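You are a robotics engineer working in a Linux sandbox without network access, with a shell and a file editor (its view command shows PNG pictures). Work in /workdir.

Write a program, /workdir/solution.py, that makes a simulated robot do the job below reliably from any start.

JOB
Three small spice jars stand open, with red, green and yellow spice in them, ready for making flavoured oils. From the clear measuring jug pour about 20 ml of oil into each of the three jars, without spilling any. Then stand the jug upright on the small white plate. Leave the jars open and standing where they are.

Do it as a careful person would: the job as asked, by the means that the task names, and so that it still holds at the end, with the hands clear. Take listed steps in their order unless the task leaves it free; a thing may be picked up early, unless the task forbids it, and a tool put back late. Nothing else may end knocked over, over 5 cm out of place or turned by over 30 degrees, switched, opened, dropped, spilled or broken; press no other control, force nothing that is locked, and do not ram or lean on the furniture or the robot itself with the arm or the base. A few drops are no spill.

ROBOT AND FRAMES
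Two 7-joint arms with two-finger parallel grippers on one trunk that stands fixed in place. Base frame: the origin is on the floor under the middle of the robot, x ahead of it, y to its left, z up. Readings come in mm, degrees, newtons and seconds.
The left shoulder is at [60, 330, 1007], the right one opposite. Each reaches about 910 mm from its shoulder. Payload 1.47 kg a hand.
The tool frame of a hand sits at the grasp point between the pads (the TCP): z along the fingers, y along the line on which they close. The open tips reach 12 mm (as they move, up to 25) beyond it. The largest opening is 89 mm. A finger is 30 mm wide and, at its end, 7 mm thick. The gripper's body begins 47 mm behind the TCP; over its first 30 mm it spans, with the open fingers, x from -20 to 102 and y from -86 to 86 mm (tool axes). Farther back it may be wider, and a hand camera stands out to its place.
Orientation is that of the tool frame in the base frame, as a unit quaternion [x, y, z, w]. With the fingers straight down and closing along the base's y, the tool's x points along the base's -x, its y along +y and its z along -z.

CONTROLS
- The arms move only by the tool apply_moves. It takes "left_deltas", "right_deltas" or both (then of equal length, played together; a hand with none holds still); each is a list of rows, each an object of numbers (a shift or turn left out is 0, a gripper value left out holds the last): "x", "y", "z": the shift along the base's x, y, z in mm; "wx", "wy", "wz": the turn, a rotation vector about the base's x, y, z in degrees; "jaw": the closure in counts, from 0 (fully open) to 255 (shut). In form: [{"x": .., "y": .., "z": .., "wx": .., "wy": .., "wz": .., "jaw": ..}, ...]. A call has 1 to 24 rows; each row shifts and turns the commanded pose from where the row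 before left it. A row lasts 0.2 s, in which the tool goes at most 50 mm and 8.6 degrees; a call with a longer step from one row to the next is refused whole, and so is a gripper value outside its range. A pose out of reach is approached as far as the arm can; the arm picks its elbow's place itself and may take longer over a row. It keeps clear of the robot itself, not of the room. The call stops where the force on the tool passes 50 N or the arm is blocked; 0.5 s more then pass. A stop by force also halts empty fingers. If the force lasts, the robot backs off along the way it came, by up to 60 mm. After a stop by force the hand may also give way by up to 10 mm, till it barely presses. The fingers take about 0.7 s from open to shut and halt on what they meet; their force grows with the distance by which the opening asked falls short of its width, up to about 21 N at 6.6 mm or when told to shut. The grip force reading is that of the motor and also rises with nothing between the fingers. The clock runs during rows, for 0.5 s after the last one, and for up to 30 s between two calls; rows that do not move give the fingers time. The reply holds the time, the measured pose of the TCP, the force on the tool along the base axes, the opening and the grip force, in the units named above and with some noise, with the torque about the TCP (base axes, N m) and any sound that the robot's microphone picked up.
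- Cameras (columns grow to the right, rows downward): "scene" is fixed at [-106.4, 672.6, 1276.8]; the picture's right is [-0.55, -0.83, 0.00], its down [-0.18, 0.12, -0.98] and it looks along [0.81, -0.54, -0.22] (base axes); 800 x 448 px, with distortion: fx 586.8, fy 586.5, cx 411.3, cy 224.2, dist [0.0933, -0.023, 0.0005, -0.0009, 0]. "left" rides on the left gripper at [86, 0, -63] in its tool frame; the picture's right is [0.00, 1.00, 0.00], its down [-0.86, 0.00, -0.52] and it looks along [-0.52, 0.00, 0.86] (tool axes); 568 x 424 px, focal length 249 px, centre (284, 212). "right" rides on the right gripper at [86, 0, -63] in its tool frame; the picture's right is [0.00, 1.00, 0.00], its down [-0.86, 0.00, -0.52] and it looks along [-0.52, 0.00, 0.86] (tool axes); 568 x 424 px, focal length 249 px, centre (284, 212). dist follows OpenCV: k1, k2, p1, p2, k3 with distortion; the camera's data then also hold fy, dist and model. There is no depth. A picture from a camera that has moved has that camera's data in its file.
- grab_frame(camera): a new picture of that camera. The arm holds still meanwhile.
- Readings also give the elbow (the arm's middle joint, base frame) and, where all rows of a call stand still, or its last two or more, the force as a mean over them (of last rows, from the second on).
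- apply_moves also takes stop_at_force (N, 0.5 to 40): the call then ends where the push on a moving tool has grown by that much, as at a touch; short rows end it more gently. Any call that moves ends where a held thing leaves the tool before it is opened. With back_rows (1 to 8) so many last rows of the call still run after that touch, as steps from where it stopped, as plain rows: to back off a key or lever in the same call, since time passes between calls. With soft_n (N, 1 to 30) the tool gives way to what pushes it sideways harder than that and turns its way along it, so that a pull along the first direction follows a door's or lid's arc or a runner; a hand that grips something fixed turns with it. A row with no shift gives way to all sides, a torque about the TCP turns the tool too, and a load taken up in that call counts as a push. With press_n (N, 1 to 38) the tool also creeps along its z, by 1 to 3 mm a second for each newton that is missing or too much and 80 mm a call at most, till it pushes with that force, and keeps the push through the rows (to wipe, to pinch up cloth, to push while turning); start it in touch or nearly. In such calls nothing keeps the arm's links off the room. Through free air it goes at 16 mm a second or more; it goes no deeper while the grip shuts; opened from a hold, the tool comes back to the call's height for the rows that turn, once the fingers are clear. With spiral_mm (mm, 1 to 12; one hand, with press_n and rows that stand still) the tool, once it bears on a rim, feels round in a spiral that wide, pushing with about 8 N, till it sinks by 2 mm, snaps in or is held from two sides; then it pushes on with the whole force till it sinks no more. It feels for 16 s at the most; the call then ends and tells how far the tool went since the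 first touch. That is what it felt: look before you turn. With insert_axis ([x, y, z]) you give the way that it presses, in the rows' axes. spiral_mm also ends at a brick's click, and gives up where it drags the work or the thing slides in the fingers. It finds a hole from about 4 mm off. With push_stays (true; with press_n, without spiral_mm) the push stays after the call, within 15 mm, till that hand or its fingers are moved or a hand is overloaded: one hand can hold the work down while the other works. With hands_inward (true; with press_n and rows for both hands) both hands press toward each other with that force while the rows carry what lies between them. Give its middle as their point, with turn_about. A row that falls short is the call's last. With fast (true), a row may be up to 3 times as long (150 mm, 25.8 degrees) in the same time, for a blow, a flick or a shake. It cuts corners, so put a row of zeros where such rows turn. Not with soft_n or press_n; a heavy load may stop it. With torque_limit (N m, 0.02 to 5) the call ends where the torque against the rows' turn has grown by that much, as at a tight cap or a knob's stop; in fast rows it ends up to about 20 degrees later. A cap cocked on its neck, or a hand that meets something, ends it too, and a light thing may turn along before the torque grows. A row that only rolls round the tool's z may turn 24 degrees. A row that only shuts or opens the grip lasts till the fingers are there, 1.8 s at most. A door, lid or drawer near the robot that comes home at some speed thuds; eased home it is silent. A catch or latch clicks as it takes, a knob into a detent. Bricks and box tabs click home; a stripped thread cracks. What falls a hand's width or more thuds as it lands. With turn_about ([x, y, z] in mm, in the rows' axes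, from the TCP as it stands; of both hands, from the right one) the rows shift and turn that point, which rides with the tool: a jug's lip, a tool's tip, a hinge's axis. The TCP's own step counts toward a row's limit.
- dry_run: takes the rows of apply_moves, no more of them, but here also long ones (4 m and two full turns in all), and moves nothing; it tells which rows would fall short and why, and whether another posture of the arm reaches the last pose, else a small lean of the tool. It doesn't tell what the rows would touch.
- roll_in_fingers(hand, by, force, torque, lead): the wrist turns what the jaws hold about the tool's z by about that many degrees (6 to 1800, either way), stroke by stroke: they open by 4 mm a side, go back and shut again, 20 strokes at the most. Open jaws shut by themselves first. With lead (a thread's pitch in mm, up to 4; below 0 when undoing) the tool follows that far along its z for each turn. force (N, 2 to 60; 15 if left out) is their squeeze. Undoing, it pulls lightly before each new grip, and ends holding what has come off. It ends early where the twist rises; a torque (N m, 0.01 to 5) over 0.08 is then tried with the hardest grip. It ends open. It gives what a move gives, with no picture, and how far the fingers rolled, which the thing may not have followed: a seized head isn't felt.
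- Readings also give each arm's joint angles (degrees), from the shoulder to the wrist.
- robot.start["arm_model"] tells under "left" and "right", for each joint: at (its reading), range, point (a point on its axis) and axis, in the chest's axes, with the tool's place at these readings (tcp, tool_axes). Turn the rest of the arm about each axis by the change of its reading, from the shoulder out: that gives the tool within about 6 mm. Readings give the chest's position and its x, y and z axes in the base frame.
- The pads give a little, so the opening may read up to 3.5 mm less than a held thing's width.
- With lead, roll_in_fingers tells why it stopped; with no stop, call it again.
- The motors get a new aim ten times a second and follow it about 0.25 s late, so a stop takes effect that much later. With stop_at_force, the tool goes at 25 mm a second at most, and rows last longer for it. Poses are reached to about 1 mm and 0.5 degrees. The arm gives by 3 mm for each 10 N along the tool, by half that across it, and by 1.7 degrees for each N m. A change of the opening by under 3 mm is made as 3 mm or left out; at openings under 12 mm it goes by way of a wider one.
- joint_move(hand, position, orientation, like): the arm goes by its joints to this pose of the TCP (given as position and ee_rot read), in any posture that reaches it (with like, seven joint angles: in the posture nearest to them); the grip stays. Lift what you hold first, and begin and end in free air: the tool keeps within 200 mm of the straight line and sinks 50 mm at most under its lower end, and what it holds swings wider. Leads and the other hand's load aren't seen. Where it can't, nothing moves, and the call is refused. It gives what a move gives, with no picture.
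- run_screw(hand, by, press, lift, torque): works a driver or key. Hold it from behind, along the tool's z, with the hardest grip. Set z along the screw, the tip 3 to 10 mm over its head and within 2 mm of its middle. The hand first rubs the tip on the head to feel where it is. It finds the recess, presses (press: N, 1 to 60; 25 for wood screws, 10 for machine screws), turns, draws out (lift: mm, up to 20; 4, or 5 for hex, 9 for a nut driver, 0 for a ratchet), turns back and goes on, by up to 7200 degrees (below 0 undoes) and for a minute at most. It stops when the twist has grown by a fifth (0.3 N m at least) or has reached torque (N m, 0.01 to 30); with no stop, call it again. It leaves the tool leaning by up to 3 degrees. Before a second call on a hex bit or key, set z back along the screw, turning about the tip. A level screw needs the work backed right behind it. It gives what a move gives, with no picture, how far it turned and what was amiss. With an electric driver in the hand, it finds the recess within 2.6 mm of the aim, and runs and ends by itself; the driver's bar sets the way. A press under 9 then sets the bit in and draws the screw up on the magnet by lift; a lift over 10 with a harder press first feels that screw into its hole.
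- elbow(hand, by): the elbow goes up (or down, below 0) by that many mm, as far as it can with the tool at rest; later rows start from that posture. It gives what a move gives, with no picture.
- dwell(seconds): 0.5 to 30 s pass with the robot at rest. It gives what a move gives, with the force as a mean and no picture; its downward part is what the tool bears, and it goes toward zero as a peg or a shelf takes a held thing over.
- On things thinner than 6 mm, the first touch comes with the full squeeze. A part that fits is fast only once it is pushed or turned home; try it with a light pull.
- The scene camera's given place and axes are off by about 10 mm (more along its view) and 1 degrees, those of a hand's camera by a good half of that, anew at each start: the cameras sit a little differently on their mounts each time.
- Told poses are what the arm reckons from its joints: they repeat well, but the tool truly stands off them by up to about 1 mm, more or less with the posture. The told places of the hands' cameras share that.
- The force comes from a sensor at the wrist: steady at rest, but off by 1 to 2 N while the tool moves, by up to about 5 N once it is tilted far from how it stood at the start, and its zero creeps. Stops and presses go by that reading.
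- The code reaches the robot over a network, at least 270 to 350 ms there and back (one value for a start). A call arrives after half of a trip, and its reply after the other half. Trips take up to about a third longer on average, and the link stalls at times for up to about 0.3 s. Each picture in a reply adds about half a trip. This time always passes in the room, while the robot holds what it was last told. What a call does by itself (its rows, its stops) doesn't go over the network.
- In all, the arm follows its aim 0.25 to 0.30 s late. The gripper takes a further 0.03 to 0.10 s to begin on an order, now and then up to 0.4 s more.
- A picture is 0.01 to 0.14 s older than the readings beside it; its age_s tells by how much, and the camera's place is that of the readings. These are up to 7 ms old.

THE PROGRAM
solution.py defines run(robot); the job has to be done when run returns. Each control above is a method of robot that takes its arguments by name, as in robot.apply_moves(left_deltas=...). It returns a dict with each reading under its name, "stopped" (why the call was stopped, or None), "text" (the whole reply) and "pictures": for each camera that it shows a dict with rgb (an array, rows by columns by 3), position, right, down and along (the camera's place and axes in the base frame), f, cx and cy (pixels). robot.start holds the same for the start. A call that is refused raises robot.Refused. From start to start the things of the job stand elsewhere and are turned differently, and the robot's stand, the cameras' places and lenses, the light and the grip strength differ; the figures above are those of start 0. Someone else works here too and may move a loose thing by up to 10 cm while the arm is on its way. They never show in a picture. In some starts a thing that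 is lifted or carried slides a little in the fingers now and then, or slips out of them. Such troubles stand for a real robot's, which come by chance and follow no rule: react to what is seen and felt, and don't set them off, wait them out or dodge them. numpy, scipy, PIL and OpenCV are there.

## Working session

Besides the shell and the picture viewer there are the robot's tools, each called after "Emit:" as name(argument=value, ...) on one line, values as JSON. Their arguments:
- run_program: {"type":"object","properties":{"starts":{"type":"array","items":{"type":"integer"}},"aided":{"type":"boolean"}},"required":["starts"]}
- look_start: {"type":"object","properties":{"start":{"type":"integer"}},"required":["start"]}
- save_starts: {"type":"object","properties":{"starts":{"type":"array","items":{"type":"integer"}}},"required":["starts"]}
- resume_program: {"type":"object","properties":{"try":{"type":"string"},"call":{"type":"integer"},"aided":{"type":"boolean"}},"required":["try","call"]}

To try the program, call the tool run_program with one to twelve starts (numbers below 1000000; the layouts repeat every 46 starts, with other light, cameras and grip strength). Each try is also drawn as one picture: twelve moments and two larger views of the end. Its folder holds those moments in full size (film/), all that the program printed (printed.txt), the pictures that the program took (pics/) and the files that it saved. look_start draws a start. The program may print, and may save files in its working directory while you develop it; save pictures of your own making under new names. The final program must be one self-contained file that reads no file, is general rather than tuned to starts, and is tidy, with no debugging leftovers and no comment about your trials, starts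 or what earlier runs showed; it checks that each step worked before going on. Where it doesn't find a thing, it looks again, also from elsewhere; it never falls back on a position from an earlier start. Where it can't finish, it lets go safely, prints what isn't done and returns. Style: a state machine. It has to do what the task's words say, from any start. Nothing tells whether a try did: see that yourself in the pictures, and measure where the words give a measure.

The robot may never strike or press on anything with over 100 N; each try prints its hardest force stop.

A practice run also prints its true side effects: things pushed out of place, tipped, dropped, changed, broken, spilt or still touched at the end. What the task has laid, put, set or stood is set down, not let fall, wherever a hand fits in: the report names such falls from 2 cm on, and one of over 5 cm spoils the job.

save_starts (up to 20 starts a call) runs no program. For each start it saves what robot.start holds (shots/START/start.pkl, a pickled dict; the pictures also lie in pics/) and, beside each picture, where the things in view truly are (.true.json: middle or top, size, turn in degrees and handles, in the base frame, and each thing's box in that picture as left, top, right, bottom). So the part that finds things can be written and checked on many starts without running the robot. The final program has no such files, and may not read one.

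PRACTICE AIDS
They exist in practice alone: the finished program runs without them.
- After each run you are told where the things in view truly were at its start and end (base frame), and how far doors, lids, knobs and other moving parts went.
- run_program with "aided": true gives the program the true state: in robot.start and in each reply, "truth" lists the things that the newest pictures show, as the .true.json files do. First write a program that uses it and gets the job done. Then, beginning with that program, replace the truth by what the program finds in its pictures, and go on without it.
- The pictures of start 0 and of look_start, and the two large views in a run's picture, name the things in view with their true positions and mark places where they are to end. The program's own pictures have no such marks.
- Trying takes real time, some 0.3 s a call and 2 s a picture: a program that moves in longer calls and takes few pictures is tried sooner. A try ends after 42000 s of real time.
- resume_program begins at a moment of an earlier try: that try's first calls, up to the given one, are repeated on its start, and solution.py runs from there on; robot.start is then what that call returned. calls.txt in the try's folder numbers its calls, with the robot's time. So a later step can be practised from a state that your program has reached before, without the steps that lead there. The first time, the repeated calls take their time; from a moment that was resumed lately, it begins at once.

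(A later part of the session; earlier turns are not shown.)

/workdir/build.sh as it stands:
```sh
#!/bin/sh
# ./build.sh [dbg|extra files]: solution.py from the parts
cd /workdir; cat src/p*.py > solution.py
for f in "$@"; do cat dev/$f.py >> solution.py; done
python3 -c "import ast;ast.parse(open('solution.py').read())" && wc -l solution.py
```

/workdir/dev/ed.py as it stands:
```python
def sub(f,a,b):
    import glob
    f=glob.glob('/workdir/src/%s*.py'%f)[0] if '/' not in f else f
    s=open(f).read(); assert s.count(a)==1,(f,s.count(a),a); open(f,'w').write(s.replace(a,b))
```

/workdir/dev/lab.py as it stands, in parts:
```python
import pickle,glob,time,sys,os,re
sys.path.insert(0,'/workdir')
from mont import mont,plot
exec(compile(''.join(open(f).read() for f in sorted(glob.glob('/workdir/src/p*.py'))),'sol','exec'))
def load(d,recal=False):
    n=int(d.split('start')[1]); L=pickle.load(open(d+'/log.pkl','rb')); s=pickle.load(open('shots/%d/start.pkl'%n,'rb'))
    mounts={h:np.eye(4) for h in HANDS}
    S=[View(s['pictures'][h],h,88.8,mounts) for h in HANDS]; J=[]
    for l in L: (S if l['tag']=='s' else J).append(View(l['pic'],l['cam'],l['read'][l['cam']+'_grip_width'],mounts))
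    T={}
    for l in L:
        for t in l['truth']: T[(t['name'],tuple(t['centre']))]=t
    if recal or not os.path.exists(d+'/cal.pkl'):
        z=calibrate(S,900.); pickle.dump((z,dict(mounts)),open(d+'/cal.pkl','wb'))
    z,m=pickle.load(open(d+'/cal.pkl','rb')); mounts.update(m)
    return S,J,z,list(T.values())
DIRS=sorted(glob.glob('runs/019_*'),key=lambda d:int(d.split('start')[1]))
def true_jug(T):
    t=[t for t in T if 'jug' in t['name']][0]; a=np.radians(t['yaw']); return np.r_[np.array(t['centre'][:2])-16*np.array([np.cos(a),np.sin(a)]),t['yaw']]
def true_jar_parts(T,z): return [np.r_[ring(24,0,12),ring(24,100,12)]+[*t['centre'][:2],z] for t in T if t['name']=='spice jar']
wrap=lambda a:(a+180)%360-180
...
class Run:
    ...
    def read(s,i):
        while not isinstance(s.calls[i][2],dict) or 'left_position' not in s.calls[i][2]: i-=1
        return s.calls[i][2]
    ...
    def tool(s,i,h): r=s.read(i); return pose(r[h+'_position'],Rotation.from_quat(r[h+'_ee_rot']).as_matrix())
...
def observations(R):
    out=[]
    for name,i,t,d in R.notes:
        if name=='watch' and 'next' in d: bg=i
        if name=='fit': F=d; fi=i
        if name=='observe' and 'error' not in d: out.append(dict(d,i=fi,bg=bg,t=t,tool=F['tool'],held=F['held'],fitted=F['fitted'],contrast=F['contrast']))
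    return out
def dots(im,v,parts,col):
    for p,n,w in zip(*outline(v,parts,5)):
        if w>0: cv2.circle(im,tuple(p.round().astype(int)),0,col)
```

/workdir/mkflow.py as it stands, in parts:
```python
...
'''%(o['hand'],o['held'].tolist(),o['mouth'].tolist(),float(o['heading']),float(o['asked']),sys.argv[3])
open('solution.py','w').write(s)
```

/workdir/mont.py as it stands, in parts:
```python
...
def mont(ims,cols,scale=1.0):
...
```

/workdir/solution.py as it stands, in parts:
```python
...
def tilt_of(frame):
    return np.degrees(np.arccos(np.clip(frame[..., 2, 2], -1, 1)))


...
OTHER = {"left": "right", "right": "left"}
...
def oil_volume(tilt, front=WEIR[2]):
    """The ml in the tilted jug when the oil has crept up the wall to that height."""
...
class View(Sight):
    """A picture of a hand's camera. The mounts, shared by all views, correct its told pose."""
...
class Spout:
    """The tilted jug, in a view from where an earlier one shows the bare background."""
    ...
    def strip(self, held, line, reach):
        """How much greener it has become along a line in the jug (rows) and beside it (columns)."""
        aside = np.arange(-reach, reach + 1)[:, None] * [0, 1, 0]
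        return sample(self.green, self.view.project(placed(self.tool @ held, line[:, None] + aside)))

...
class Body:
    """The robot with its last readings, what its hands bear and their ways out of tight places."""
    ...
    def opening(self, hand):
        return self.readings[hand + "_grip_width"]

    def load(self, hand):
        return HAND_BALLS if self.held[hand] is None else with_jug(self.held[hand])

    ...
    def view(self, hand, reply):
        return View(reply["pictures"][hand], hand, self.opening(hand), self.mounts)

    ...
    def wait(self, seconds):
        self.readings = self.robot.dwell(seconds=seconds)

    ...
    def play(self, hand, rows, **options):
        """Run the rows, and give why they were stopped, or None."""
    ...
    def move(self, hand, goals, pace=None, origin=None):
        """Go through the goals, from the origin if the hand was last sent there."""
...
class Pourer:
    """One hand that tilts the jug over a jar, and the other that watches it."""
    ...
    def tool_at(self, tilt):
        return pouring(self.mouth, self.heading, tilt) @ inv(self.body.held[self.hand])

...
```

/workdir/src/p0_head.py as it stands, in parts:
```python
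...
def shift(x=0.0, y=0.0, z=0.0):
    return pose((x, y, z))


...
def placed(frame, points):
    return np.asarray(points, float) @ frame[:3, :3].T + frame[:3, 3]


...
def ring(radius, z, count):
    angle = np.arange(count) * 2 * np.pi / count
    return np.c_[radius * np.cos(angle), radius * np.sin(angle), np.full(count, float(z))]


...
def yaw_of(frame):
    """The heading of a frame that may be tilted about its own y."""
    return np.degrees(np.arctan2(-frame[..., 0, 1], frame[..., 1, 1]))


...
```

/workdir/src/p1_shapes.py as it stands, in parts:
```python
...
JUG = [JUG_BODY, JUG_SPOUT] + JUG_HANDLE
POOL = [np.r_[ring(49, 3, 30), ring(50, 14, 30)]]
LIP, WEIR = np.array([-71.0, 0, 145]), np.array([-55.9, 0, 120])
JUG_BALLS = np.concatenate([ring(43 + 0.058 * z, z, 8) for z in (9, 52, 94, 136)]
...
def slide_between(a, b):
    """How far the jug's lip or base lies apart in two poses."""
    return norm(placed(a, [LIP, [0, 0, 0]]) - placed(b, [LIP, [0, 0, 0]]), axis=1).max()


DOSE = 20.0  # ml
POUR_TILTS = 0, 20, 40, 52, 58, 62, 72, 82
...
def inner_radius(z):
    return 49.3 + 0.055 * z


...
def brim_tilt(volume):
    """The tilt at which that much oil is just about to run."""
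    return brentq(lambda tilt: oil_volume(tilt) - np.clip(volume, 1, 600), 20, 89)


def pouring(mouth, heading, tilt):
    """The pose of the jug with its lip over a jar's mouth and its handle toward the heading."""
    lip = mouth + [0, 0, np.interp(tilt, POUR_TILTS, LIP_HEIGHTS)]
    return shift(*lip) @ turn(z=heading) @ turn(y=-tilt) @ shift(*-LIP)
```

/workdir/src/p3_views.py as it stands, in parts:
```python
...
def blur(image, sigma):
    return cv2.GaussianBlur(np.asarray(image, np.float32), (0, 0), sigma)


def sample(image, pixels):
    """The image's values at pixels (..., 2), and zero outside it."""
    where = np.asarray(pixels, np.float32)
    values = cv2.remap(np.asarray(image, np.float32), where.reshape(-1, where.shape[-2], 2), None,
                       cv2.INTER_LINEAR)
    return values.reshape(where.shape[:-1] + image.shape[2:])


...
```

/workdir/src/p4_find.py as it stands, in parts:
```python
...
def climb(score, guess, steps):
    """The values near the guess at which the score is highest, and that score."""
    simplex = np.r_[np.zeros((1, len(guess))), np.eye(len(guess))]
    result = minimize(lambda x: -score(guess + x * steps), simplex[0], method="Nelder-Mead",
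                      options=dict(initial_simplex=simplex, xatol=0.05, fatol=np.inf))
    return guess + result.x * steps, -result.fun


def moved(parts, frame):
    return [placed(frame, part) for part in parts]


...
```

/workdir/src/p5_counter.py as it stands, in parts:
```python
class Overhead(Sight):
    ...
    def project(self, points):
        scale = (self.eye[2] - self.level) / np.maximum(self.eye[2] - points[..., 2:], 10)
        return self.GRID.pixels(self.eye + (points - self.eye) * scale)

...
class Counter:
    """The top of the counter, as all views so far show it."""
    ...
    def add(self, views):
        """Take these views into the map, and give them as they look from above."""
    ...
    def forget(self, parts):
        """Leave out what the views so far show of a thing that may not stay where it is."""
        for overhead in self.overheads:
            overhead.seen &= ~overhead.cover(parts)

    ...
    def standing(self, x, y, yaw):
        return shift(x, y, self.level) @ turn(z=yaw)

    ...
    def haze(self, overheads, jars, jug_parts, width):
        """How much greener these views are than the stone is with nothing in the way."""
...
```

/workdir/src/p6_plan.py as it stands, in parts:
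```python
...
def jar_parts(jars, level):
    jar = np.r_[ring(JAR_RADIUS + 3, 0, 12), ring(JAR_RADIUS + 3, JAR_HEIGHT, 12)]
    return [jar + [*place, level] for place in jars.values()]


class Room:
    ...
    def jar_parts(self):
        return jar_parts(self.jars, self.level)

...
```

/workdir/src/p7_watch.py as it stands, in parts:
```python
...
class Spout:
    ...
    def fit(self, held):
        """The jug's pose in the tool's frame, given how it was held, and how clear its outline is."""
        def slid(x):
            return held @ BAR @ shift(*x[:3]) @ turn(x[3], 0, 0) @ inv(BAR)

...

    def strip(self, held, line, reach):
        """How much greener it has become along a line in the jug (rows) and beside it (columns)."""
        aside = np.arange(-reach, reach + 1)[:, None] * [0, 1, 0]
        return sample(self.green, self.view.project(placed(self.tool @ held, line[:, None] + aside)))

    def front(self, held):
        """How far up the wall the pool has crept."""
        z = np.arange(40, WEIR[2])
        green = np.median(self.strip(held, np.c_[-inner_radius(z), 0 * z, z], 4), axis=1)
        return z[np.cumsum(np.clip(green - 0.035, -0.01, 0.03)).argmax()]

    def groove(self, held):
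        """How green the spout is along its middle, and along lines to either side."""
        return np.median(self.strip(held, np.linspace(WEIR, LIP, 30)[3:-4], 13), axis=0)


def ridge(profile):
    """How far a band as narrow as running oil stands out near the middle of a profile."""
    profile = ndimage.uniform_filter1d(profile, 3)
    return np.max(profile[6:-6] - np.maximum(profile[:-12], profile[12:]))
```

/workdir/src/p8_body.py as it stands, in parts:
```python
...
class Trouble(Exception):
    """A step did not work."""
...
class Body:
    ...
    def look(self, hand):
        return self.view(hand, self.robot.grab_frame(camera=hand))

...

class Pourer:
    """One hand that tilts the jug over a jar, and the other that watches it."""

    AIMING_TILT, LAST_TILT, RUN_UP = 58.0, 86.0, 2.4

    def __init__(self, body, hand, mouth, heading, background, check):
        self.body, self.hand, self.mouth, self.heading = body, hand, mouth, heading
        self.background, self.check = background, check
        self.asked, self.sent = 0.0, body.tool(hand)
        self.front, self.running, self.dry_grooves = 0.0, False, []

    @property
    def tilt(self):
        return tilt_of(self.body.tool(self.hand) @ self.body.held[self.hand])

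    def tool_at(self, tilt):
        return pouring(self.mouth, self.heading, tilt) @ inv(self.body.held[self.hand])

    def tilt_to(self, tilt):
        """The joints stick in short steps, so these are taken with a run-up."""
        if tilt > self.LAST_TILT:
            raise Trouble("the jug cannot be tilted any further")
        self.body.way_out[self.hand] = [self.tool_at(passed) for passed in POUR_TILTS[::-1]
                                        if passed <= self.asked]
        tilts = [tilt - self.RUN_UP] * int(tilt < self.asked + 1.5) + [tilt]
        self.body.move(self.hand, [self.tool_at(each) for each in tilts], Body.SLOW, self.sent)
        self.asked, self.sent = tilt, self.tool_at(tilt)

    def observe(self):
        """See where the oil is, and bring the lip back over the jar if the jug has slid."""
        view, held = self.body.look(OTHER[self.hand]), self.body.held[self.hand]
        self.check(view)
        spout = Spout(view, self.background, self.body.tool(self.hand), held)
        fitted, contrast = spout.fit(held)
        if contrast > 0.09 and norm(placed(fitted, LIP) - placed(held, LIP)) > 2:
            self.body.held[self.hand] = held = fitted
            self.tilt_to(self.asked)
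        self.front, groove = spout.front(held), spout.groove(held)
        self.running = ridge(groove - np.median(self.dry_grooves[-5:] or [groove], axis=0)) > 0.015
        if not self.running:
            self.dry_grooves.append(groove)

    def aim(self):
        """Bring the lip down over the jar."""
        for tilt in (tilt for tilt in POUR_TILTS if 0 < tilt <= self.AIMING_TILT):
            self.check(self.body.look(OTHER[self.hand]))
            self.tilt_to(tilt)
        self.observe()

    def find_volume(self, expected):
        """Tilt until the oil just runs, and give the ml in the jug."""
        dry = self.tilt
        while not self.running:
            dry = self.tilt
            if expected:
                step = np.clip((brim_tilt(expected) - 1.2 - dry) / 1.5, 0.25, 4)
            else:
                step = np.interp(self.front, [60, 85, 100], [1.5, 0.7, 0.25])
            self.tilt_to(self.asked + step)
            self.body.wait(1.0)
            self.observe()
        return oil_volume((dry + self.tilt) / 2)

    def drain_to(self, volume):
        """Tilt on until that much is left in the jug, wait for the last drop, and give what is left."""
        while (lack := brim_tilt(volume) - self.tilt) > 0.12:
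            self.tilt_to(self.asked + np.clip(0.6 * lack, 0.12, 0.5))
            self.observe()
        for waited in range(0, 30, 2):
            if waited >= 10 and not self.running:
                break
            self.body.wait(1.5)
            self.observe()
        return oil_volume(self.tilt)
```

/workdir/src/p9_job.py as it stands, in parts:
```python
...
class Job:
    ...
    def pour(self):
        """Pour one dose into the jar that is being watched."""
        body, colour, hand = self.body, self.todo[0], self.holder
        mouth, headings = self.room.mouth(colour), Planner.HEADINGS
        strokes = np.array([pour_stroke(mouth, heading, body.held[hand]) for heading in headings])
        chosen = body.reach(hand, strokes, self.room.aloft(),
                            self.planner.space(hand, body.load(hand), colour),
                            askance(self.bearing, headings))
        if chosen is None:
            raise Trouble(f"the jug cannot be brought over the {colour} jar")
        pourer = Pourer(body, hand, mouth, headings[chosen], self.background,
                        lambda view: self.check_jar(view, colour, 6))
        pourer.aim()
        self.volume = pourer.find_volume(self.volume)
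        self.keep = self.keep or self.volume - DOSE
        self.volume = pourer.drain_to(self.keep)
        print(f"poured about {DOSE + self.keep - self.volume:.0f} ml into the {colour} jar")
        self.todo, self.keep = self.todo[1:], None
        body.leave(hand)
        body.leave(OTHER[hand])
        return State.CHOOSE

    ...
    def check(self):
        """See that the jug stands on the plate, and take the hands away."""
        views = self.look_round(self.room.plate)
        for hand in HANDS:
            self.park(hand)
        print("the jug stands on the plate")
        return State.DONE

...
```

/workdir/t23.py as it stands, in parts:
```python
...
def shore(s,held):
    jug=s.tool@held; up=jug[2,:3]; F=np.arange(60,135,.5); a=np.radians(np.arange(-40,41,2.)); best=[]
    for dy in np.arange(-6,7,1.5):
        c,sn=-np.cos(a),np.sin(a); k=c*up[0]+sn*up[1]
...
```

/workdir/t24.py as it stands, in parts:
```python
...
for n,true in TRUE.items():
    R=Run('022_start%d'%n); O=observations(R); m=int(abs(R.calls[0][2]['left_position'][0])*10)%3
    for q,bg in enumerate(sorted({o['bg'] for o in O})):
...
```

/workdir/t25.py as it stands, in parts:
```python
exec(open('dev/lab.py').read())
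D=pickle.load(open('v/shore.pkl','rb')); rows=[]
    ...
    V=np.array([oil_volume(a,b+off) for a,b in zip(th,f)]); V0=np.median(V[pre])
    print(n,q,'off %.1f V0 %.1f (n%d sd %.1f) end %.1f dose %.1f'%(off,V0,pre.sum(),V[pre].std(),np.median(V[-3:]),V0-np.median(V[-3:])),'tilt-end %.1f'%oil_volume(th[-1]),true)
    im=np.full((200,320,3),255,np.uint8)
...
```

```bash
cd /workdir; cat > mkflow2.py <<'E'
exec(open('dev/lab.py').read())
T={}
for n in (7,1,11,13,23,44):
    R=Run('022_start%d'%n); O=observations(R); m=int(abs(R.calls[0][2]['left_position'][0])*10)%3
    bg=sorted({o['bg'] for o in O})[m]; P=[o for o in O if o['bg']==bg]; k=[o['running'] for o in P].index(True); o=P[0]
    L=open(R.d+'/calls.txt').read().splitlines()
    print(n,'call',o['i'],o['asked'],P[k]['asked'],P[-1]['asked'],P[-1]['tilt'],[l[:50] for l in L if l.split()[0].strip('.:')==str(o['i'])])
    T[n]=dict(pos=o['tool'][:3,3].tolist(),h=o['hand'],held=P[k]['held'].tolist(),mouth=o['mouth'].tolist(),heading=float(o['heading']),on=float(P[k]['asked']),end=float(P[-1]['asked']),bg=bg)
s=''.join(open(f).read() for f in sorted(glob.glob('/workdir/src/p*.py')))
s+='''
import pickle
T=%r
def run(robot):
    b=Body.__new__(Body); b.robot=robot; b.way_out={}; b.wait(.5)
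    n=min(T,key=lambda n:norm(b.tool(T[n]['h'])[:3,3]-T[n]['pos'])); d=T[n]; h=d['h']; b.held={h:np.array(d['held'])}
    p=Pourer(b,h,np.array(d['mouth']),d['heading'],None,None); log=[]; variant=%r; last=[b.tool(h)]; rng=np.random.default_rng()
    def go(ts,pace=Body.SLOW): b.move(h,[p.tool_at(t) for t in ts],pace,last[0]); last[0]=p.tool_at(ts[-1])
    def pic(tag): log.append((tag,b.readings['time'],b.tool(h),robot.grab_frame(camera=OTHER[h])['pictures'][OTHER[h]],b.opening(OTHER[h])))
    def gauge(t,tag):
        for k in range(5): go([t-2.4,t]); b.wait(1.5+rng.random()*.4); pic(tag)
    go([58]); gauge(d['on']-3.5,'before'); e=d['end']+%r; go([e],(12,.2)); t0=b.readings['time']; tl=[]
    while b.readings['time']<t0+24:
        if variant=='swing': go([e-2.4,e],(12,.8)); b.wait(1.5)
        if variant=='bob': b.play(h,[dict(z=z) for z in [2,2,2,-2,-2,-2]*3])
        if variant=='still': b.wait(3)
        pic('hold'); tl.append(round(p.tilt,1))
    gauge(e-3.5,'after'); go([52]); b.wait(1)
    print(n,variant,tl); pickle.dump((n,d,variant,log),open('flow.pkl','wb'))
'''%(T,sys.argv[1],float(sys.argv[2]))
open('solution.py','w').write(s)
E
python3 mkflow2.py bob 0
```

```text
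7 call 292 58 76.76498351407692 79.21467208044417 79.10262156246554 ['292 454.5 s grab_frame']
1 call 309 58 71.10004089550958 72.60004089550958 72.63043975416782 ['309 503.1 s grab_frame']
11 call 83 58 69.914 71.52253237654656 71.54393882133694 ['83 160.9 s grab_frame']
13 call 259 58 68.43699252708237 69.80100411761074 70.12290080813092 ['259 411.6 s grab_frame']
23 call 91 58 67.56800000000001 69.07873727796195 68.539509410298 ['91 171.1 s grab_frame']
44 call 179 58 70.37222656574507 72.13782004740615 72.11333504055827 ['179 309.3 s grab_frame']
```

Emit:
resume_program(try="022_start1", call=309, aided=true)

```text
start 1: the program ran to its end; ended at 584 s after 46 calls; force stops 0; side effects: measuring jug tipped; spilled 18 ml or g; spilled 18 ml, and the words allow no drop; measuring jug is still touched; something was spilt; picture: runs/026_start1/film.png
truly, at the start (base frame, mm): measuring jug middle [433.0, 241.0, 982.0], turned -35.0 degrees; spice jar middle [596.0, -99.0, 960.0], turned -119.0 degrees; spice jar middle [378.0, 61.0, 960.0], turned 137.0 degrees; spice jar middle [670.0, -216.0, 960.0], turned 143.0 degrees; side plate middle [850.0, 288.0, 920.0], turned -164.0 degrees; lid middle [420.0, -400.0, 919.0], turned -90.0 degrees; lid middle [420.0, -460.0, 919.0], turned -90.0 degrees; lid middle [480.0, -430.0, 919.0], turned -90.0 degrees
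truly, at the end (base frame, mm): measuring jug middle [488.0, 170.0, 1082.0], turned 46.0 degrees; spice jar middle [596.0, -99.0, 960.0], turned -119.0 degrees; spice jar middle [378.0, 61.0, 960.0], turned 137.0 degrees; spice jar middle [670.0, -216.0, 960.0], turned 143.0 degrees; side plate middle [850.0, 288.0, 920.0], turned -164.0 degrees; bag of flour middle [850.0, 43.0, 1004.0], turned -84.0 degrees
truly, parts that move: tap spout turns from 0 (shut) to 60 (open) degrees: 0 at the start, 0 to 0 on the way, 0 at the end; top back counter drawer slides from 0 (shut) to 475 (open) mm: 0 at the start, 0 to 0 on the way, 0 at the end; second back counter drawer slides from 0 (shut) to 475 (open) mm: 0 at the start, 0 to 0 on the way, 0 at the end
1 bob [np.float64(72.4), np.float64(72.5), np.float64(72.4), np.float64(72.4), np.float64(72.4)]
```

Emit:
resume_program(try="022_start1", call=309, aided=true)

```text
start 1: the program ran to its end; ended at 584 s after 46 calls; force stops 0; side effects: measuring jug tipped; spilled 21 ml or g; spilled 21 ml, and the words allow no drop; measuring jug is still touched; something was spilt; picture: runs/027_start1/film.png
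truly, at the start (base frame, mm): measuring jug middle [433.0, 241.0, 982.0], turned -35.0 degrees; spice jar middle [596.0, -99.0, 960.0], turned -119.0 degrees; spice jar middle [378.0, 61.0, 960.0], turned 137.0 degrees; spice jar middle [670.0, -216.0, 960.0], turned 143.0 degrees; side plate middle [850.0, 288.0, 920.0], turned -164.0 degrees; lid middle [420.0, -400.0, 919.0], turned -90.0 degrees; lid middle [420.0, -460.0, 919.0], turned -90.0 degrees; lid middle [480.0, -430.0, 919.0], turned -90.0 degrees
truly, at the end (base frame, mm): measuring jug middle [488.0, 170.0, 1082.0], turned 46.0 degrees; spice jar middle [596.0, -99.0, 960.0], turned -119.0 degrees; spice jar middle [378.0, 61.0, 960.0], turned 137.0 degrees; spice jar middle [670.0, -216.0, 960.0], turned 143.0 degrees; side plate middle [850.0, 288.0, 920.0], turned -164.0 degrees; bag of flour middle [850.0, 43.0, 1004.0], turned -84.0 degrees
1 bob [np.float64(72.6), np.float64(72.6), np.float64(72.7), np.float64(72.6), np.float64(72.7)]
```

Emit:
resume_program(try="022_start11", call=83, aided=true)

```text
start 11: the program ran to its end; ended at 246 s after 46 calls; force stops 0; side effects: measuring jug tipped; spilled 24 ml or g; spilled 24 ml, and the words allow no drop; measuring jug is still touched; something was spilt; picture: runs/028_start11/film.png
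truly, at the start (base frame, mm): measuring jug middle [525.0, 346.0, 982.0], turned -141.0 degrees; spice jar middle [470.0, 196.0, 960.0], turned 47.0 degrees; spice jar middle [449.0, 120.0, 960.0], turned -126.0 degrees; spice jar middle [690.0, -122.0, 960.0], turned -97.0 degrees; side plate middle [795.0, 335.0, 920.0], turned 96.0 degrees
truly, at the end (base frame, mm): measuring jug middle [302.0, 157.0, 1084.0], turned 166.0 degrees; spice jar middle [470.0, 196.0, 960.0], turned 47.0 degrees; spice jar middle [449.0, 120.0, 960.0], turned -126.0 degrees; spice jar middle [690.0, -122.0, 960.0], turned -97.0 degrees; side plate middle [795.0, 335.0, 920.0], turned 96.0 degrees; top back counter drawer middle [624.0, -136.0, 786.0], slid to 0.0 (shut 0.0, open 475.0); bag of flour middle [900.0, 103.0, 1004.0], turned -84.0 degrees; sunflower oil bottle middle [910.0, -37.0, 1046.0], turned -100.0 degrees; lid middle [910.0, -37.0, 1177.0], turned -100.0 degrees; lid middle [470.0, -350.0, 919.0], turned -90.0 degrees; clean steel grinder jar middle [762.0, -318.0, 969.0], turned -110.0 degrees; salt shaker middle [920.0, -137.0, 954.0], turned -90.0 degrees; lid middle [530.0, -380.0, 919.0], turned -90.0 degrees
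truly, parts that move: top back counter drawer slides from 0 (shut) to 475 (open) mm: 0 at the start, 0 to 0 on the way, 0 at the end
11 bob [np.float64(71.6), np.float64(71.5), np.float64(71.6), np.float64(72.0), np.float64(71.8)]
```

Emit:
resume_program(try="022_start11", call=83, aided=true)

```text
start 11: the program ran to its end; ended at 246 s after 46 calls; force stops 0; side effects: measuring jug tipped; spilled 26 ml or g; spilled 26 ml, and the words allow no drop; measuring jug is still touched; something was spilt; picture: runs/029_start11/film.png
truly, at the start (base frame, mm): measuring jug middle [525.0, 346.0, 982.0], turned -141.0 degrees; spice jar middle [470.0, 196.0, 960.0], turned 47.0 degrees; spice jar middle [449.0, 120.0, 960.0], turned -126.0 degrees; spice jar middle [690.0, -122.0, 960.0], turned -97.0 degrees; side plate middle [795.0, 335.0, 920.0], turned 96.0 degrees
truly, at the end (base frame, mm): measuring jug middle [302.0, 158.0, 1084.0], turned 166.0 degrees; spice jar middle [470.0, 196.0, 960.0], turned 47.0 degrees; spice jar middle [449.0, 120.0, 960.0], turned -126.0 degrees; spice jar middle [690.0, -122.0, 960.0], turned -97.0 degrees; side plate middle [795.0, 335.0, 920.0], turned 96.0 degrees; top back counter drawer middle [624.0, -136.0, 786.0], slid to 0.0 (shut 0.0, open 475.0); bag of flour middle [900.0, 103.0, 1004.0], turned -84.0 degrees; sunflower oil bottle middle [910.0, -37.0, 1046.0], turned -100.0 degrees; lid middle [910.0, -37.0, 1177.0], turned -100.0 degrees; lid middle [470.0, -350.0, 919.0], turned -90.0 degrees; clean steel grinder jar middle [762.0, -318.0, 969.0], turned -110.0 degrees; salt shaker middle [920.0, -137.0, 954.0], turned -90.0 degrees; lid middle [530.0, -380.0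, 919.0], turned -90.0 degrees
truly, parts that move: top back counter drawer slides from 0 (shut) to 475 (open) mm: 0 at the start, 0 to 0 on the way, 0 at the end
11 bob [np.float64(71.7), np.float64(71.7), np.float64(71.7), np.float64(71.7), np.float64(71.7)]
```

```bash
cd /workdir && python3 mkflow2.py swing 0 >/dev/null
```

```text
(no output)
```

```bash
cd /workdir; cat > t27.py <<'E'
src=open('t23.py').read(); exec(src[:src.index('rows=[]')])
for f in sorted(glob.glob('runs/*/flow.pkl')):
    if int(f[5:8])<int(sys.argv[1]): continue
    n,d,variant,log=pickle.load(open(f,'rb')); R=Run('022_start%d'%n); B=R.view(d['bg']); held=np.array(d['held']); out={}
    for tag,t,tool,pic,op in log:
        out.setdefault(tag,[]).append(oil_volume(tilt_of(tool@held),shore(Spout(View(pic,OTHER[d['h']],op,R.mounts),B,tool,held),held)[0]+11))
    print(f[5:16],variant,*[np.round(v).astype(int) for v in out.values()],'dose %.1f'%(np.mean(out['before'][1:])-np.mean(out['after'][1:])))
E
python3 t27.py 26; grep -c "variant='swing'" solution.py
```

```text
026_start1/ bob [114 113 113 111 112] [101 102  98  99  94] [88 89 92 89 88] dose 22.6
027_start1/ bob [110 114 111 112 110] [99 96 97 94 92] [91 89 89 92 92] dose 21.5
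028_start11 bob [124 125 124 123 125] [117 112 110 106 105] [102  98  99 101 101] dose 24.5
029_start11 bob [124 125 124 124 125] [115 115 110 109 106] [103  99 102 100 101] dose 23.9
1
```

Emit:
resume_program(try="022_start1", call=309, aided=true)

```text
start 1: the program ran to its end; ended at 584 s after 51 calls; force stops 0; side effects: measuring jug tipped; spilled 19 ml or g; spilled 19 ml, and the words allow no drop; measuring jug is still touched; something was spilt; picture: runs/030_start1/film.png
truly, at the start (base frame, mm): measuring jug middle [433.0, 241.0, 982.0], turned -35.0 degrees; spice jar middle [596.0, -99.0, 960.0], turned -119.0 degrees; spice jar middle [378.0, 61.0, 960.0], turned 137.0 degrees; spice jar middle [670.0, -216.0, 960.0], turned 143.0 degrees; side plate middle [850.0, 288.0, 920.0], turned -164.0 degrees; lid middle [420.0, -400.0, 919.0], turned -90.0 degrees; lid middle [420.0, -460.0, 919.0], turned -90.0 degrees; lid middle [480.0, -430.0, 919.0], turned -90.0 degrees
truly, at the end (base frame, mm): measuring jug middle [488.0, 169.0, 1082.0], turned 46.0 degrees; spice jar middle [596.0, -99.0, 960.0], turned -119.0 degrees; spice jar middle [378.0, 61.0, 960.0], turned 137.0 degrees; spice jar middle [670.0, -216.0, 960.0], turned 143.0 degrees; side plate middle [850.0, 288.0, 920.0], turned -164.0 degrees; bag of flour middle [850.0, 43.0, 1004.0], turned -84.0 degrees
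truly, parts that move: tap spout turns from 0 (shut) to 60 (open) degrees: 0 at the start, 0 to 0 on the way, 0 at the end; top back counter drawer slides from 0 (shut) to 475 (open) mm: 0 at the start, 0 to 0 on the way, 0 at the end; second back counter drawer slides from 0 (shut) to 475 (open) mm: 0 at the start, 0 to 0 on the way, 0 at the end
1 swing [np.float64(72.4), np.float64(72.6), np.float64(72.6), np.float64(72.6), np.float64(72.6)]
```

Emit:
resume_program(try="022_start11", call=83, aided=true)

```text
start 11: the program ran to its end; ended at 249 s after 51 calls; force stops 0; side effects: measuring jug tipped; spilled 24 ml or g; spilled 24 ml, and the words allow no drop; measuring jug is still touched; something was spilt; picture: runs/031_start11/film.png
truly, at the start (base frame, mm): measuring jug middle [525.0, 346.0, 982.0], turned -141.0 degrees; spice jar middle [470.0, 196.0, 960.0], turned 47.0 degrees; spice jar middle [449.0, 120.0, 960.0], turned -126.0 degrees; spice jar middle [690.0, -122.0, 960.0], turned -97.0 degrees; side plate middle [795.0, 335.0, 920.0], turned 96.0 degrees
truly, at the end (base frame, mm): measuring jug middle [302.0, 157.0, 1084.0], turned 166.0 degrees; spice jar middle [470.0, 196.0, 960.0], turned 47.0 degrees; spice jar middle [449.0, 120.0, 960.0], turned -126.0 degrees; spice jar middle [690.0, -122.0, 960.0], turned -97.0 degrees; side plate middle [795.0, 335.0, 920.0], turned 96.0 degrees; top back counter drawer middle [624.0, -136.0, 786.0], slid to 0.0 (shut 0.0, open 475.0); bag of flour middle [900.0, 103.0, 1004.0], turned -84.0 degrees; sunflower oil bottle middle [910.0, -37.0, 1046.0], turned -100.0 degrees; lid middle [910.0, -37.0, 1177.0], turned -100.0 degrees; lid middle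 [470.0, -350.0, 919.0], turned -90.0 degrees; clean steel grinder jar middle [762.0, -318.0, 969.0], turned -110.0 degrees; salt shaker middle [920.0, -137.0, 954.0], turned -90.0 degrees; lid middle [530.0, -380.0, 919.0], turned -90.0 degrees
truly, parts that move: top back counter drawer slides from 0 (shut) to 475 (open) mm: 0 at the start, 0 to 0 on the way, 0 at the end
11 swing [np.float64(71.6), np.float64(71.8), np.float64(71.7), np.float64(71.6), np.float64(71.5)]
```

```bash
cd /workdir && python3 t27.py 30; ./build.sh
```

```text
030_start1/ swing [110 112 113 110 111] [100 101  99  97  96] [91 88 90 92 89] dose 21.7
031_start11 swing [121 125 125 123 122] [119 113 109 113 104] [105 102 103 101 100] dose 22.3
1583 solution.py
```

```bash
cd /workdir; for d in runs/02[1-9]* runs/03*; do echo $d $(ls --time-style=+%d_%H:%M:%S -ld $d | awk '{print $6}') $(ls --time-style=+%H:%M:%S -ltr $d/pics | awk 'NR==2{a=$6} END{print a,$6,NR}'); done
```

```text
runs/021_start1 31_16:51:46 00:00:00 00:00:00 405
runs/021_start11 31_16:04:20 00:00:00 00:00:00 253
runs/021_start13 31_16:47:29 00:00:00 00:00:00 325
runs/021_start7 31_16:28:48 00:00:00 00:00:00 317
runs/022_start1 31_18:58:38 00:00:00 00:00:00 315
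runs/022_start11 31_19:02:21 00:00:00 00:00:00 277
runs/022_start13 31_18:59:30 00:00:00 00:00:00 277
runs/022_start23 31_18:54:50 00:00:00 00:00:00 265
runs/022_start44 31_18:59:46 00:00:00 00:00:00 281
runs/022_start7 31_19:08:29 00:00:00 00:00:00 289
runs/023_start1 31_21:49:19 00:00:00 00:00:00 11
runs/024_start1 31_22:11:57 00:00:00 00:00:00 11
runs/025_start1 31_22:31:29 00:00:00 00:00:00 15
runs/026_start1 01_02:37:05 00:00:00 00:00:00 33
runs/027_start1 01_03:27:30 00:00:00 00:00:00 33
runs/028_start11 01_04:23:41 00:00:00 00:00:00 33
runs/029_start11 01_05:05:24 00:00:00 00:00:00 33
runs/030_start1 01_07:58:22 00:00:00 00:00:00 33
runs/031_start11 01_08:58:38 00:00:00 00:00:00 33
```

```bash
cd /workdir
cat dev/ed.py; python3 - <<'E'
s=open('src/p7_watch.py').read()
s=s[:s.index('    def strip(')]+'''    def front(self, held):
        """How far up the wall the pool is seen to have crept. Its thin edge does not show."""
        jug, fronts = self.tool @ held, np.arange(45.0, 130)
        up, out = jug[2, :3], ring(1, 0, 180)[70:111, :2]
        levels, rise = up[2] * fronts - up[0] * inner_radius(fronts), out @ up[:2]
        z = (levels[:, None] - inner_radius(0) * rise) / (up[2] + WALL_SLOPE * rise)
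        shores = np.dstack([out * inner_radius(z)[..., None], z])
        oil = blur(np.clip(self.green / 0.07, 0, 1), 1.2)
        wet = np.array([sample(oil, self.view.project(placed(jug, shores + [0, aside, 0]))).mean(1)
                        for aside in np.arange(-6, 7, 1.5)])
        steps = wet[:, :-4] - wet[:, 4:]
        weights = np.maximum(steps - 0.8 * steps.max(), 1e-9).sum(0)
        return np.average(fronts[2:-2], weights=weights)

    def groove(self, held):
        """How green the spout is along its middle, and along lines to either side."""
        lines = np.linspace(WEIR, LIP, 30)[3:-4, None] + np.arange(-13, 14)[:, None] * [0, 1, 0]
        return np.median(sample(self.green, self.view.project(placed(self.tool @ held, lines))), 0)


def ridge(profile, reach):
    """How far a band near the middle of a profile stands out over that reach to either side."""
    profile = ndimage.uniform_filter1d(profile, 3)
    return np.max(profile[reach:-reach] - np.maximum(profile[:-2 * reach], profile[2 * reach:]))

'''
open('src/p7_watch.py','w').write(s)
exec(open('dev/ed.py').read())
sub('p1','return 49.3 + 0.055 * z','return 49.3 + WALL_SLOPE * z')
sub('p1','LIP, WEIR = np.array([-71.0, 0, 145]), np.array([-55.9, 0, 120])','LIP, WEIR, WALL_SLOPE = np.array([-71.0, 0, 145]), np.array([-55.9, 0, 120]), 0.055')
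E
cat > t28.py <<'E'
exec(open('dev/lab.py').read())
for a in sys.argv[1:]:
    R=Run(a); O=observations(R)
    for bg in sorted({o['bg'] for o in O}):
        P=[o for o in O if o['bg']==bg]; k=[o['running'] for o in P].index(True); B=R.view(bg); G=[];F=[]
        for o in P: s=Spout(R.view(o['i']),B,o['tool'],o['held']); G.append(s.groove(o['held'])); F.append(s.front(o['held']))
        D=[G[j]-np.median(G[max(0,min(j,k)-4):min(j,k)],0) for j in range(1,len(G))]
        r=np.array([[ridge(d,6),ridge(d,11),d[9:18].mean()] for d in D])*1000; D0=np.array([[ridge(g-G[0],6),ridge(g-G[0],11)] for g in G[1:k-1]])*1000
        print(a[9:],'f',np.round([F[0],F[1],F[k-1],F[-1]]).astype(int),'th %.1f'%P[k]['tilt'],'dry',r[:k-2].max(0).astype(int),D0.max(0).astype(int),'k-1',r[k-2].astype(int),'run',np.median(r[k-1:k+6],0).astype(int),'end',r[-1].astype(int))
E
python3 t28.py 022_start{7,1,11,13,23,44}
```

```text
def sub(f,a,b):
    import glob
    f=glob.glob('/workdir/src/%s*.py'%f)[0] if '/' not in f else f
    s=open(f).read(); assert s.count(a)==1,(f,s.count(a),a); open(f,'w').write(s.replace(a,b))
7 f [ 71  71 109 111] th 70.8 dry [11 13  7] [14  7] k-1 [1 0 0] run [15 27 33] end [ 3 -1  4]
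7 f [ 56  72 112 109] th 73.8 dry [11 11  5] [15  8] k-1 [ 4  2 -1] run [17 40 38] end [ 1 -1  0]
7 f [ 48  51 111 109] th 76.8 dry [9 8 5] [10  6] k-1 [1 4 1] run [36 46 37] end [ 5 -3  0]
1 f [ 76  80 109 112] th 67.9 dry [6 8 3] [5 4] k-1 [1 0 0] run [17 42 38] end [35 38 23]
1 f [ 65  81 109 109] th 69.4 dry [6 7 0] [ 6 10] k-1 [14 11  2] run [26 44 34] end [35 29 18]
1 f [ 54  77 106 110] th 71.1 dry [4 3 5] [ 4 -1] k-1 [ 3  0 -1] run [36 41 30] end [42 42 22]
11 f [ 58  65 111 106] th 69.9 dry [13 13  9] [7 4] k-1 [6 4 5] run [23 48 40] end [12 12  3]
11 f [ 63  76 112 112] th 71.4 dry [8 7 2] [7 7] k-1 [ 4 -4 -2] run [34 45 28] end [ 6 -7 -2]
11 f [ 61  66 111 109] th 74.3 dry [7 6 5] [10  5] k-1 [3 0 0] run [27 43 37] end [1 0 1]
13 f [ 77  80 104 107] th 65.6 dry [3 2 0] [6 2] k-1 [ 3  0 -1] run [21 43 29] end [9 6 0]
13 f [ 68  91 110 108] th 67.0 dry [2 2 0] [4 6] k-1 [ 2  1 -1] run [35 41 34] end [ 3 -2 -1]
13 f [ 49  76 102 103] th 68.5 dry [14 14  7] [11 13] k-1 [10 10  4] run [24 34 34] end [23 20 14]
23 f [ 54  73 113 115] th 67.2 dry [6 5 1] [4 0] k-1 [ 0 -5 -3] run [15 44 43] end [ 8 13 10]
23 f [ 75  88 111 111] th 68.9 dry [7 3 5] [10  6] k-1 [14 15  5] run [15 26 23] end [13 13  6]
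23 f [ 60  76 109 108] th 70.8 dry [14 11  5] [14  5] k-1 [11  2 -1] run [23 38 35] end [ 2 -6 -5]
44 f [ 77  80 116 109] th 69.0 dry [4 7 3] [5 7] k-1 [2 0 0] run [30 10 15] end [12 -3  0]
44 f [ 52  76 105 108] th 70.4 dry [5 4 2] [ 7 -1] k-1 [ 2 -1 -4] run [25 38 33] end [30 26 19]
44 f [ 60  70 109 111] th 72.3 dry [7 7 3] [11 10] k-1 [4 3 2] run [37 49 30] end [4 5 2]
```

```bash
cd /workdir && python3 - <<'E'
exec(open('dev/ed.py').read())
s=open('src/p7_watch.py').read()
s=s[:s.index('def ridge(')]+'''def ridge(profile):
    """How far a narrow or a wide band stands out near the middle of a profile."""
    profile = ndimage.uniform_filter1d(profile, 3)
    return max(np.max(profile[k:-k] - np.maximum(profile[:-2 * k], profile[2 * k:])) for k in (6, 11))

'''
open('src/p7_watch.py','w').write(s)
s=open('src/p8_body.py').read()
s=s[:s.index('class Pourer')]+'''class Pourer:
    """One hand that tilts the jug over a jar, and the other that watches it."""

    AIMING_TILT, LAST_TILT, RUN_UP = 58.0, 86.0, 2.4
    EARLY_OIL = 2.0  # ml that are on their way by the time that the oil is seen to run

    def __init__(self, body, hand, mouth, heading, background, check):
        self.body, self.hand, self.mouth, self.heading = body, hand, mouth, heading
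        self.background, self.check, self.first_held = background, check, body.held[hand]
        self.asked, self.sent = 0.0, body.tool(hand)
        self.front, self.has_run, self.dry_grooves = 0.0, False, []

    @property
    def tilt(self):
        return tilt_of(self.body.tool(self.hand) @ self.body.held[self.hand])

    def tool_at(self, tilt):
        return pouring(self.mouth, self.heading, tilt) @ inv(self.body.held[self.hand])

    def tilt_through(self, tilts, degrees_a_row):
        if tilts[-1] > self.LAST_TILT:
            raise Trouble("the jug cannot be tilted any further")
        self.body.way_out[self.hand] = [self.tool_at(passed) for passed in POUR_TILTS[::-1]
                                        if passed <= self.asked]
        goals = [self.tool_at(tilt) for tilt in tilts]
        self.body.move(self.hand, goals, (Body.SLOW[0], degrees_a_row), self.sent)
        self.asked, self.sent = tilts[-1], goals[-1]

    def rock_to(self, tilt):
        """Take a run-up to that tilt: in short steps the joints stick, and so does the oil."""
        self.tilt_through([min(self.asked, tilt - self.RUN_UP), tilt], 0.85)
        self.body.wait(1.0)
        self.observe()

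    def observe(self):
        """See where the oil is, and bring the lip back over the jar if the jug has slid."""
        view, held = self.body.look(OTHER[self.hand]), self.body.held[self.hand]
        self.check(view)
        spout = Spout(view, self.background, self.body.tool(self.hand), held)
        fitted, contrast = spout.fit(held)
        if contrast > 0.09 and norm(placed(fitted, LIP) - placed(held, LIP)) > 2:
            self.body.held[self.hand] = held = fitted
            if slide_between(held, self.first_held) > 30:
                raise Trouble("the jug has slid too far in the fingers")
            self.tilt_through([self.asked], 3)
        self.front, groove = spout.front(held), spout.groove(held)
        if not self.has_run:
            dry = np.median(self.dry_grooves[-4:] or [groove], axis=0)
            self.has_run = self.front > 92 and ridge(groove - dry) > 0.018
            self.dry_grooves.append(groove)

    def aim(self):
        """Bring the lip down over the jar."""
        for stop in (40, self.AIMING_TILT):
            self.check(self.body.look(OTHER[self.hand]))
            self.tilt_through([tilt for tilt in POUR_TILTS if self.asked < tilt <= stop], 3)
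        self.observe()

    def find_volume(self):
        """Tilt until the oil just runs, and give the ml that were in the jug."""
        tilts, fronts = [], []
        while not self.has_run:
            tilts.append(self.tilt)
            fronts.append(self.front)
            if len(fronts) > 8 and 98 < np.median(fronts[-3:]) < np.median(fronts[-8:-5]) + 1:
                return oil_volume(tilts[-7])  # the pool has stopped growing, so it runs off unseen
            self.rock_to(self.asked + np.interp(self.front, [70, 90, 100, 106], [4, 1.4, 0.6, 0.35]))
        return oil_volume((tilts[-1] + self.tilt) / 2) + self.EARLY_OIL

    def drain_to(self, volume):
        """Tilt on until that much is left in the jug, let it run out, and give what is left."""
        goal, tilts = brim_tilt(volume), []
        if goal - self.tilt > 5:
            self.tilt_through([self.asked + brim_tilt(volume + DOSE) - 1.5 - self.tilt], 1.5)
            self.observe()
        self.tilt_through([self.asked + goal - 0.5 - self.tilt], 0.2)
        self.observe()
        for _ in range(4):
            self.rock_to(self.asked + (goal - tilts[-1]) / 2 if tilts else goal)
            tilts.append(self.tilt)
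        if not self.has_run and self.front < 98:
            return self.drain_to(self.find_volume() - DOSE)
        return oil_volume(np.mean(tilts[1:]))
'''
open('src/p8_body.py','w').write(s)
sub('p9','''        self.volume = pourer.find_volume(self.volume)
        self.keep = self.keep or self.volume - DOSE
''','''        self.keep = self.keep or (self.volume or pourer.find_volume()) - DOSE
''')
E
cat > t29.py <<'E'
exec(open('dev/lab.py').read())
for a in sys.argv[1:]:
    R=Run(a); O=observations(R)
    for bg in sorted({o['bg'] for o in O}):
        P=[o for o in O if o['bg']==bg]; d=np.array([o['tilt']-o['asked'] for o in P]); print(a[9:],d[:3].round(2),'swing mean %.2f sd %.2f'%(d[5:].mean(),d[5:].std()))
E
python3 t29.py 022_start{7,1,11,13,23,44}
```

```text
7 [-0.21  0.03  0.14] swing mean 0.03 sd 0.10
7 [0.12 0.13 0.11] swing mean 0.08 sd 0.11
7 [-0.21 -0.08  0.09] swing mean -0.16 sd 0.13
1 [-0.08 -0.18  0.1 ] swing mean -0.11 sd 0.12
1 [-0.14 -0.06  0.09] swing mean -0.13 sd 0.09
1 [-0.14  0.03 -0.2 ] swing mean -0.06 sd 0.14
11 [-0.13 -0.25  0.04] swing mean -0.02 sd 0.11
11 [-0.01 -0.12  0.05] swing mean 0.08 sd 0.10
11 [-0.18 -0.27 -0.33] swing mean -0.12 sd 0.09
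13 [-0.06  0.03  0.12] swing mean -0.03 sd 0.09
13 [ 0.37 -0.02  0.3 ] swing mean 0.02 sd 0.18
13 [-0.03  0.28  0.02] swing mean 0.21 sd 0.16
23 [-0.68 -0.68 -0.48] swing mean -0.61 sd 0.10
23 [-0.16  0.15  0.06] swing mean 0.03 sd 0.10
23 [-0.2  -0.03 -0.1 ] swing mean 0.02 sd 0.13
44 [-0.24 -0.31 -0.47] swing mean -0.26 sd 0.11
44 [ 0.1  -0.13 -0.18] swing mean -0.05 sd 0.07
44 [-0.17 -0.16 -0.1 ] swing mean -0.15 sd 0.12
```

```bash
cd /workdir && python3 - <<'E'
exec(open('dev/ed.py').read())
sub('p8','self.rock_to(self.asked + (goal - tilts[-1]) / 2 if tilts else goal)','self.rock_to(self.asked + (goal - self.tilt) * (0.5 if tilts else 1))')
E
cat > t30.py <<'E'
exec(open('dev/lab.py').read())
out=[]
for a in sys.argv[1:]:
    R=Run(a); S=[n for n in R.notes if n[0]=='survey'][0]; d=S[3]; z=d['level']; jars=jar_parts(d['jars'],z)
    C=Counter([R.view(k) for k in R.files if k<=S[1]],z); C.forget(moved(JUG,d['jug'])); F=[n for n in R.notes if n[0]=='find_jug'][0]
    C.add([R.view(k) for k in R.files if S[1]<k<=F[1]]); N=[n for n in R.notes if n[0]=='shows_jug']
    print(a,[int(n[3]['r']) for n in N])
    for _,i,t,e in N[-2:]:
        v=R.view(i); o=C.add([v]); jug=e['jug']; r=[]
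        for off in((0,0),(8,0),(-20,0),(0,20),(40,40)):
            j=shift(*off)@jug; E=C.haze(o,jars,moved([p*[1.04,1.1,1] for p in JUG],j),2.5); x0=np.r_[j[:2,3],yaw_of(j)]
            x,c=climb(lambda x:E.contrast(moved(JUG,C.standing(*x))),x0,2.); r.append('%.3f>%.3f %s'%(E.contrast(moved(JUG,j)),c,(x-x0).round().astype(int)))
        print('  ',' | '.join(r)); C.overheads.pop()
        im=cv2.cvtColor(np.uint8(np.clip(70+2500*(v.tint-np.median(v.tint)),0,255)),8); dots(im,v,moved(JUG,jug),(0,0,255)); out.append(im)
cv2.imwrite('v/a.png',mont(out,4,.7))
E
python3 t30.py 022_start{7,1,11,13,23,44}
```

```text
022_start7 [1, 0, 1, 0, 1, 0]
   0.191>0.196 [ 0 -1  0] | 0.102>0.196 [-8 -1 -1] | 0.074>0.079 [ 0 -1 -2] | 0.048>0.072 [-4  1  1] | 0.029>0.033 [1 1 1]
   0.087>0.092 [3 0 0] | 0.074>0.088 [-6  1  3] | 0.044>0.055 [ 0 -2  2] | -0.000>0.074 [-14   2  14] | 0.018>0.038 [-13   3  15]
022_start1 [1, 0, 1, 0, 1, 0]
   0.126>0.136 [0 1 1] | 0.074>0.137 [-8  1  1] | 0.006>0.044 [  7 -10   4] | 0.019>0.127 [  0 -19   1] | 0.002>0.009 [ 8  5 -5]
   0.100>0.114 [-4 -2  4] | 0.032>0.112 [-12  -2   4] | 0.024>0.113 [16 -2  4] | -0.021>0.074 [ 31   5 -32] | -0.006>0.040 [11 -2  0]
022_start11 [1, 1, 1, 1]
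   0.217>0.221 [-1  1  2] | 0.107>0.224 [-9  1  2] | 0.028>0.056 [ 0  3 -2] | -0.001>0.219 [ -1 -19   2] | -0.008>0.044 [ 2 12  0]
   0.159>0.168 [-1  0  2] | 0.091>0.165 [-8  0  2] | 0.031>0.067 [-3  6  1] | -0.034>0.165 [ -1 -20   2] | 0.009>0.037 [-6  2 -9]
022_start13 [1, 0, 0, 0, 0]
   0.107>0.112 [ 1 -1  1] | 0.092>0.107 [-4 -2  1] | -0.018>0.062 [  7  -8 -10] | 0.021>0.043 [-4 -1  6] | 0.046>0.063 [-3  2  1]
   0.117>0.120 [2 0 1] | 0.083>0.132 [-5 -1  7] | -0.009>0.029 [ 1 -6  2] | -0.006>0.029 [-16   0 -15] | 0.022>0.031 [-3  1 -1]
022_start23 [1, 0, 1, 0, 1, 0]
   0.149>0.157 [ 0 -2  0] | 0.062>0.155 [-8 -2 -1] | 0.008>0.065 [8 0 4] | 0.013>0.155 [  0 -22  -1] | 0.030>0.051 [7 5 3]
   0.078>0.119 [-1  7  8] | 0.050>0.111 [-9  6  7] | 0.013>0.038 [ 2 -2  3] | 0.041>0.070 [ -1 -12  -9] | 0.031>0.070 [ 8 -2 -3]
022_start44 [1, 0, 1, 0, 1, 0, 1, 1]
   0.142>0.144 [1 0 1] | 0.074>0.139 [-7  0  1] | 0.032>0.131 [21  0  1] | -0.011>0.132 [  1 -20   1] | 0.022>0.079 [-16   0   4]
   0.072>0.091 [0 2 4] | 0.047>0.094 [-4  6  0] | 0.001>0.042 [-7 13  2] | 0.007>0.090 [ 6 -9  3] | 0.016>0.036 [11 -1 -4]
```

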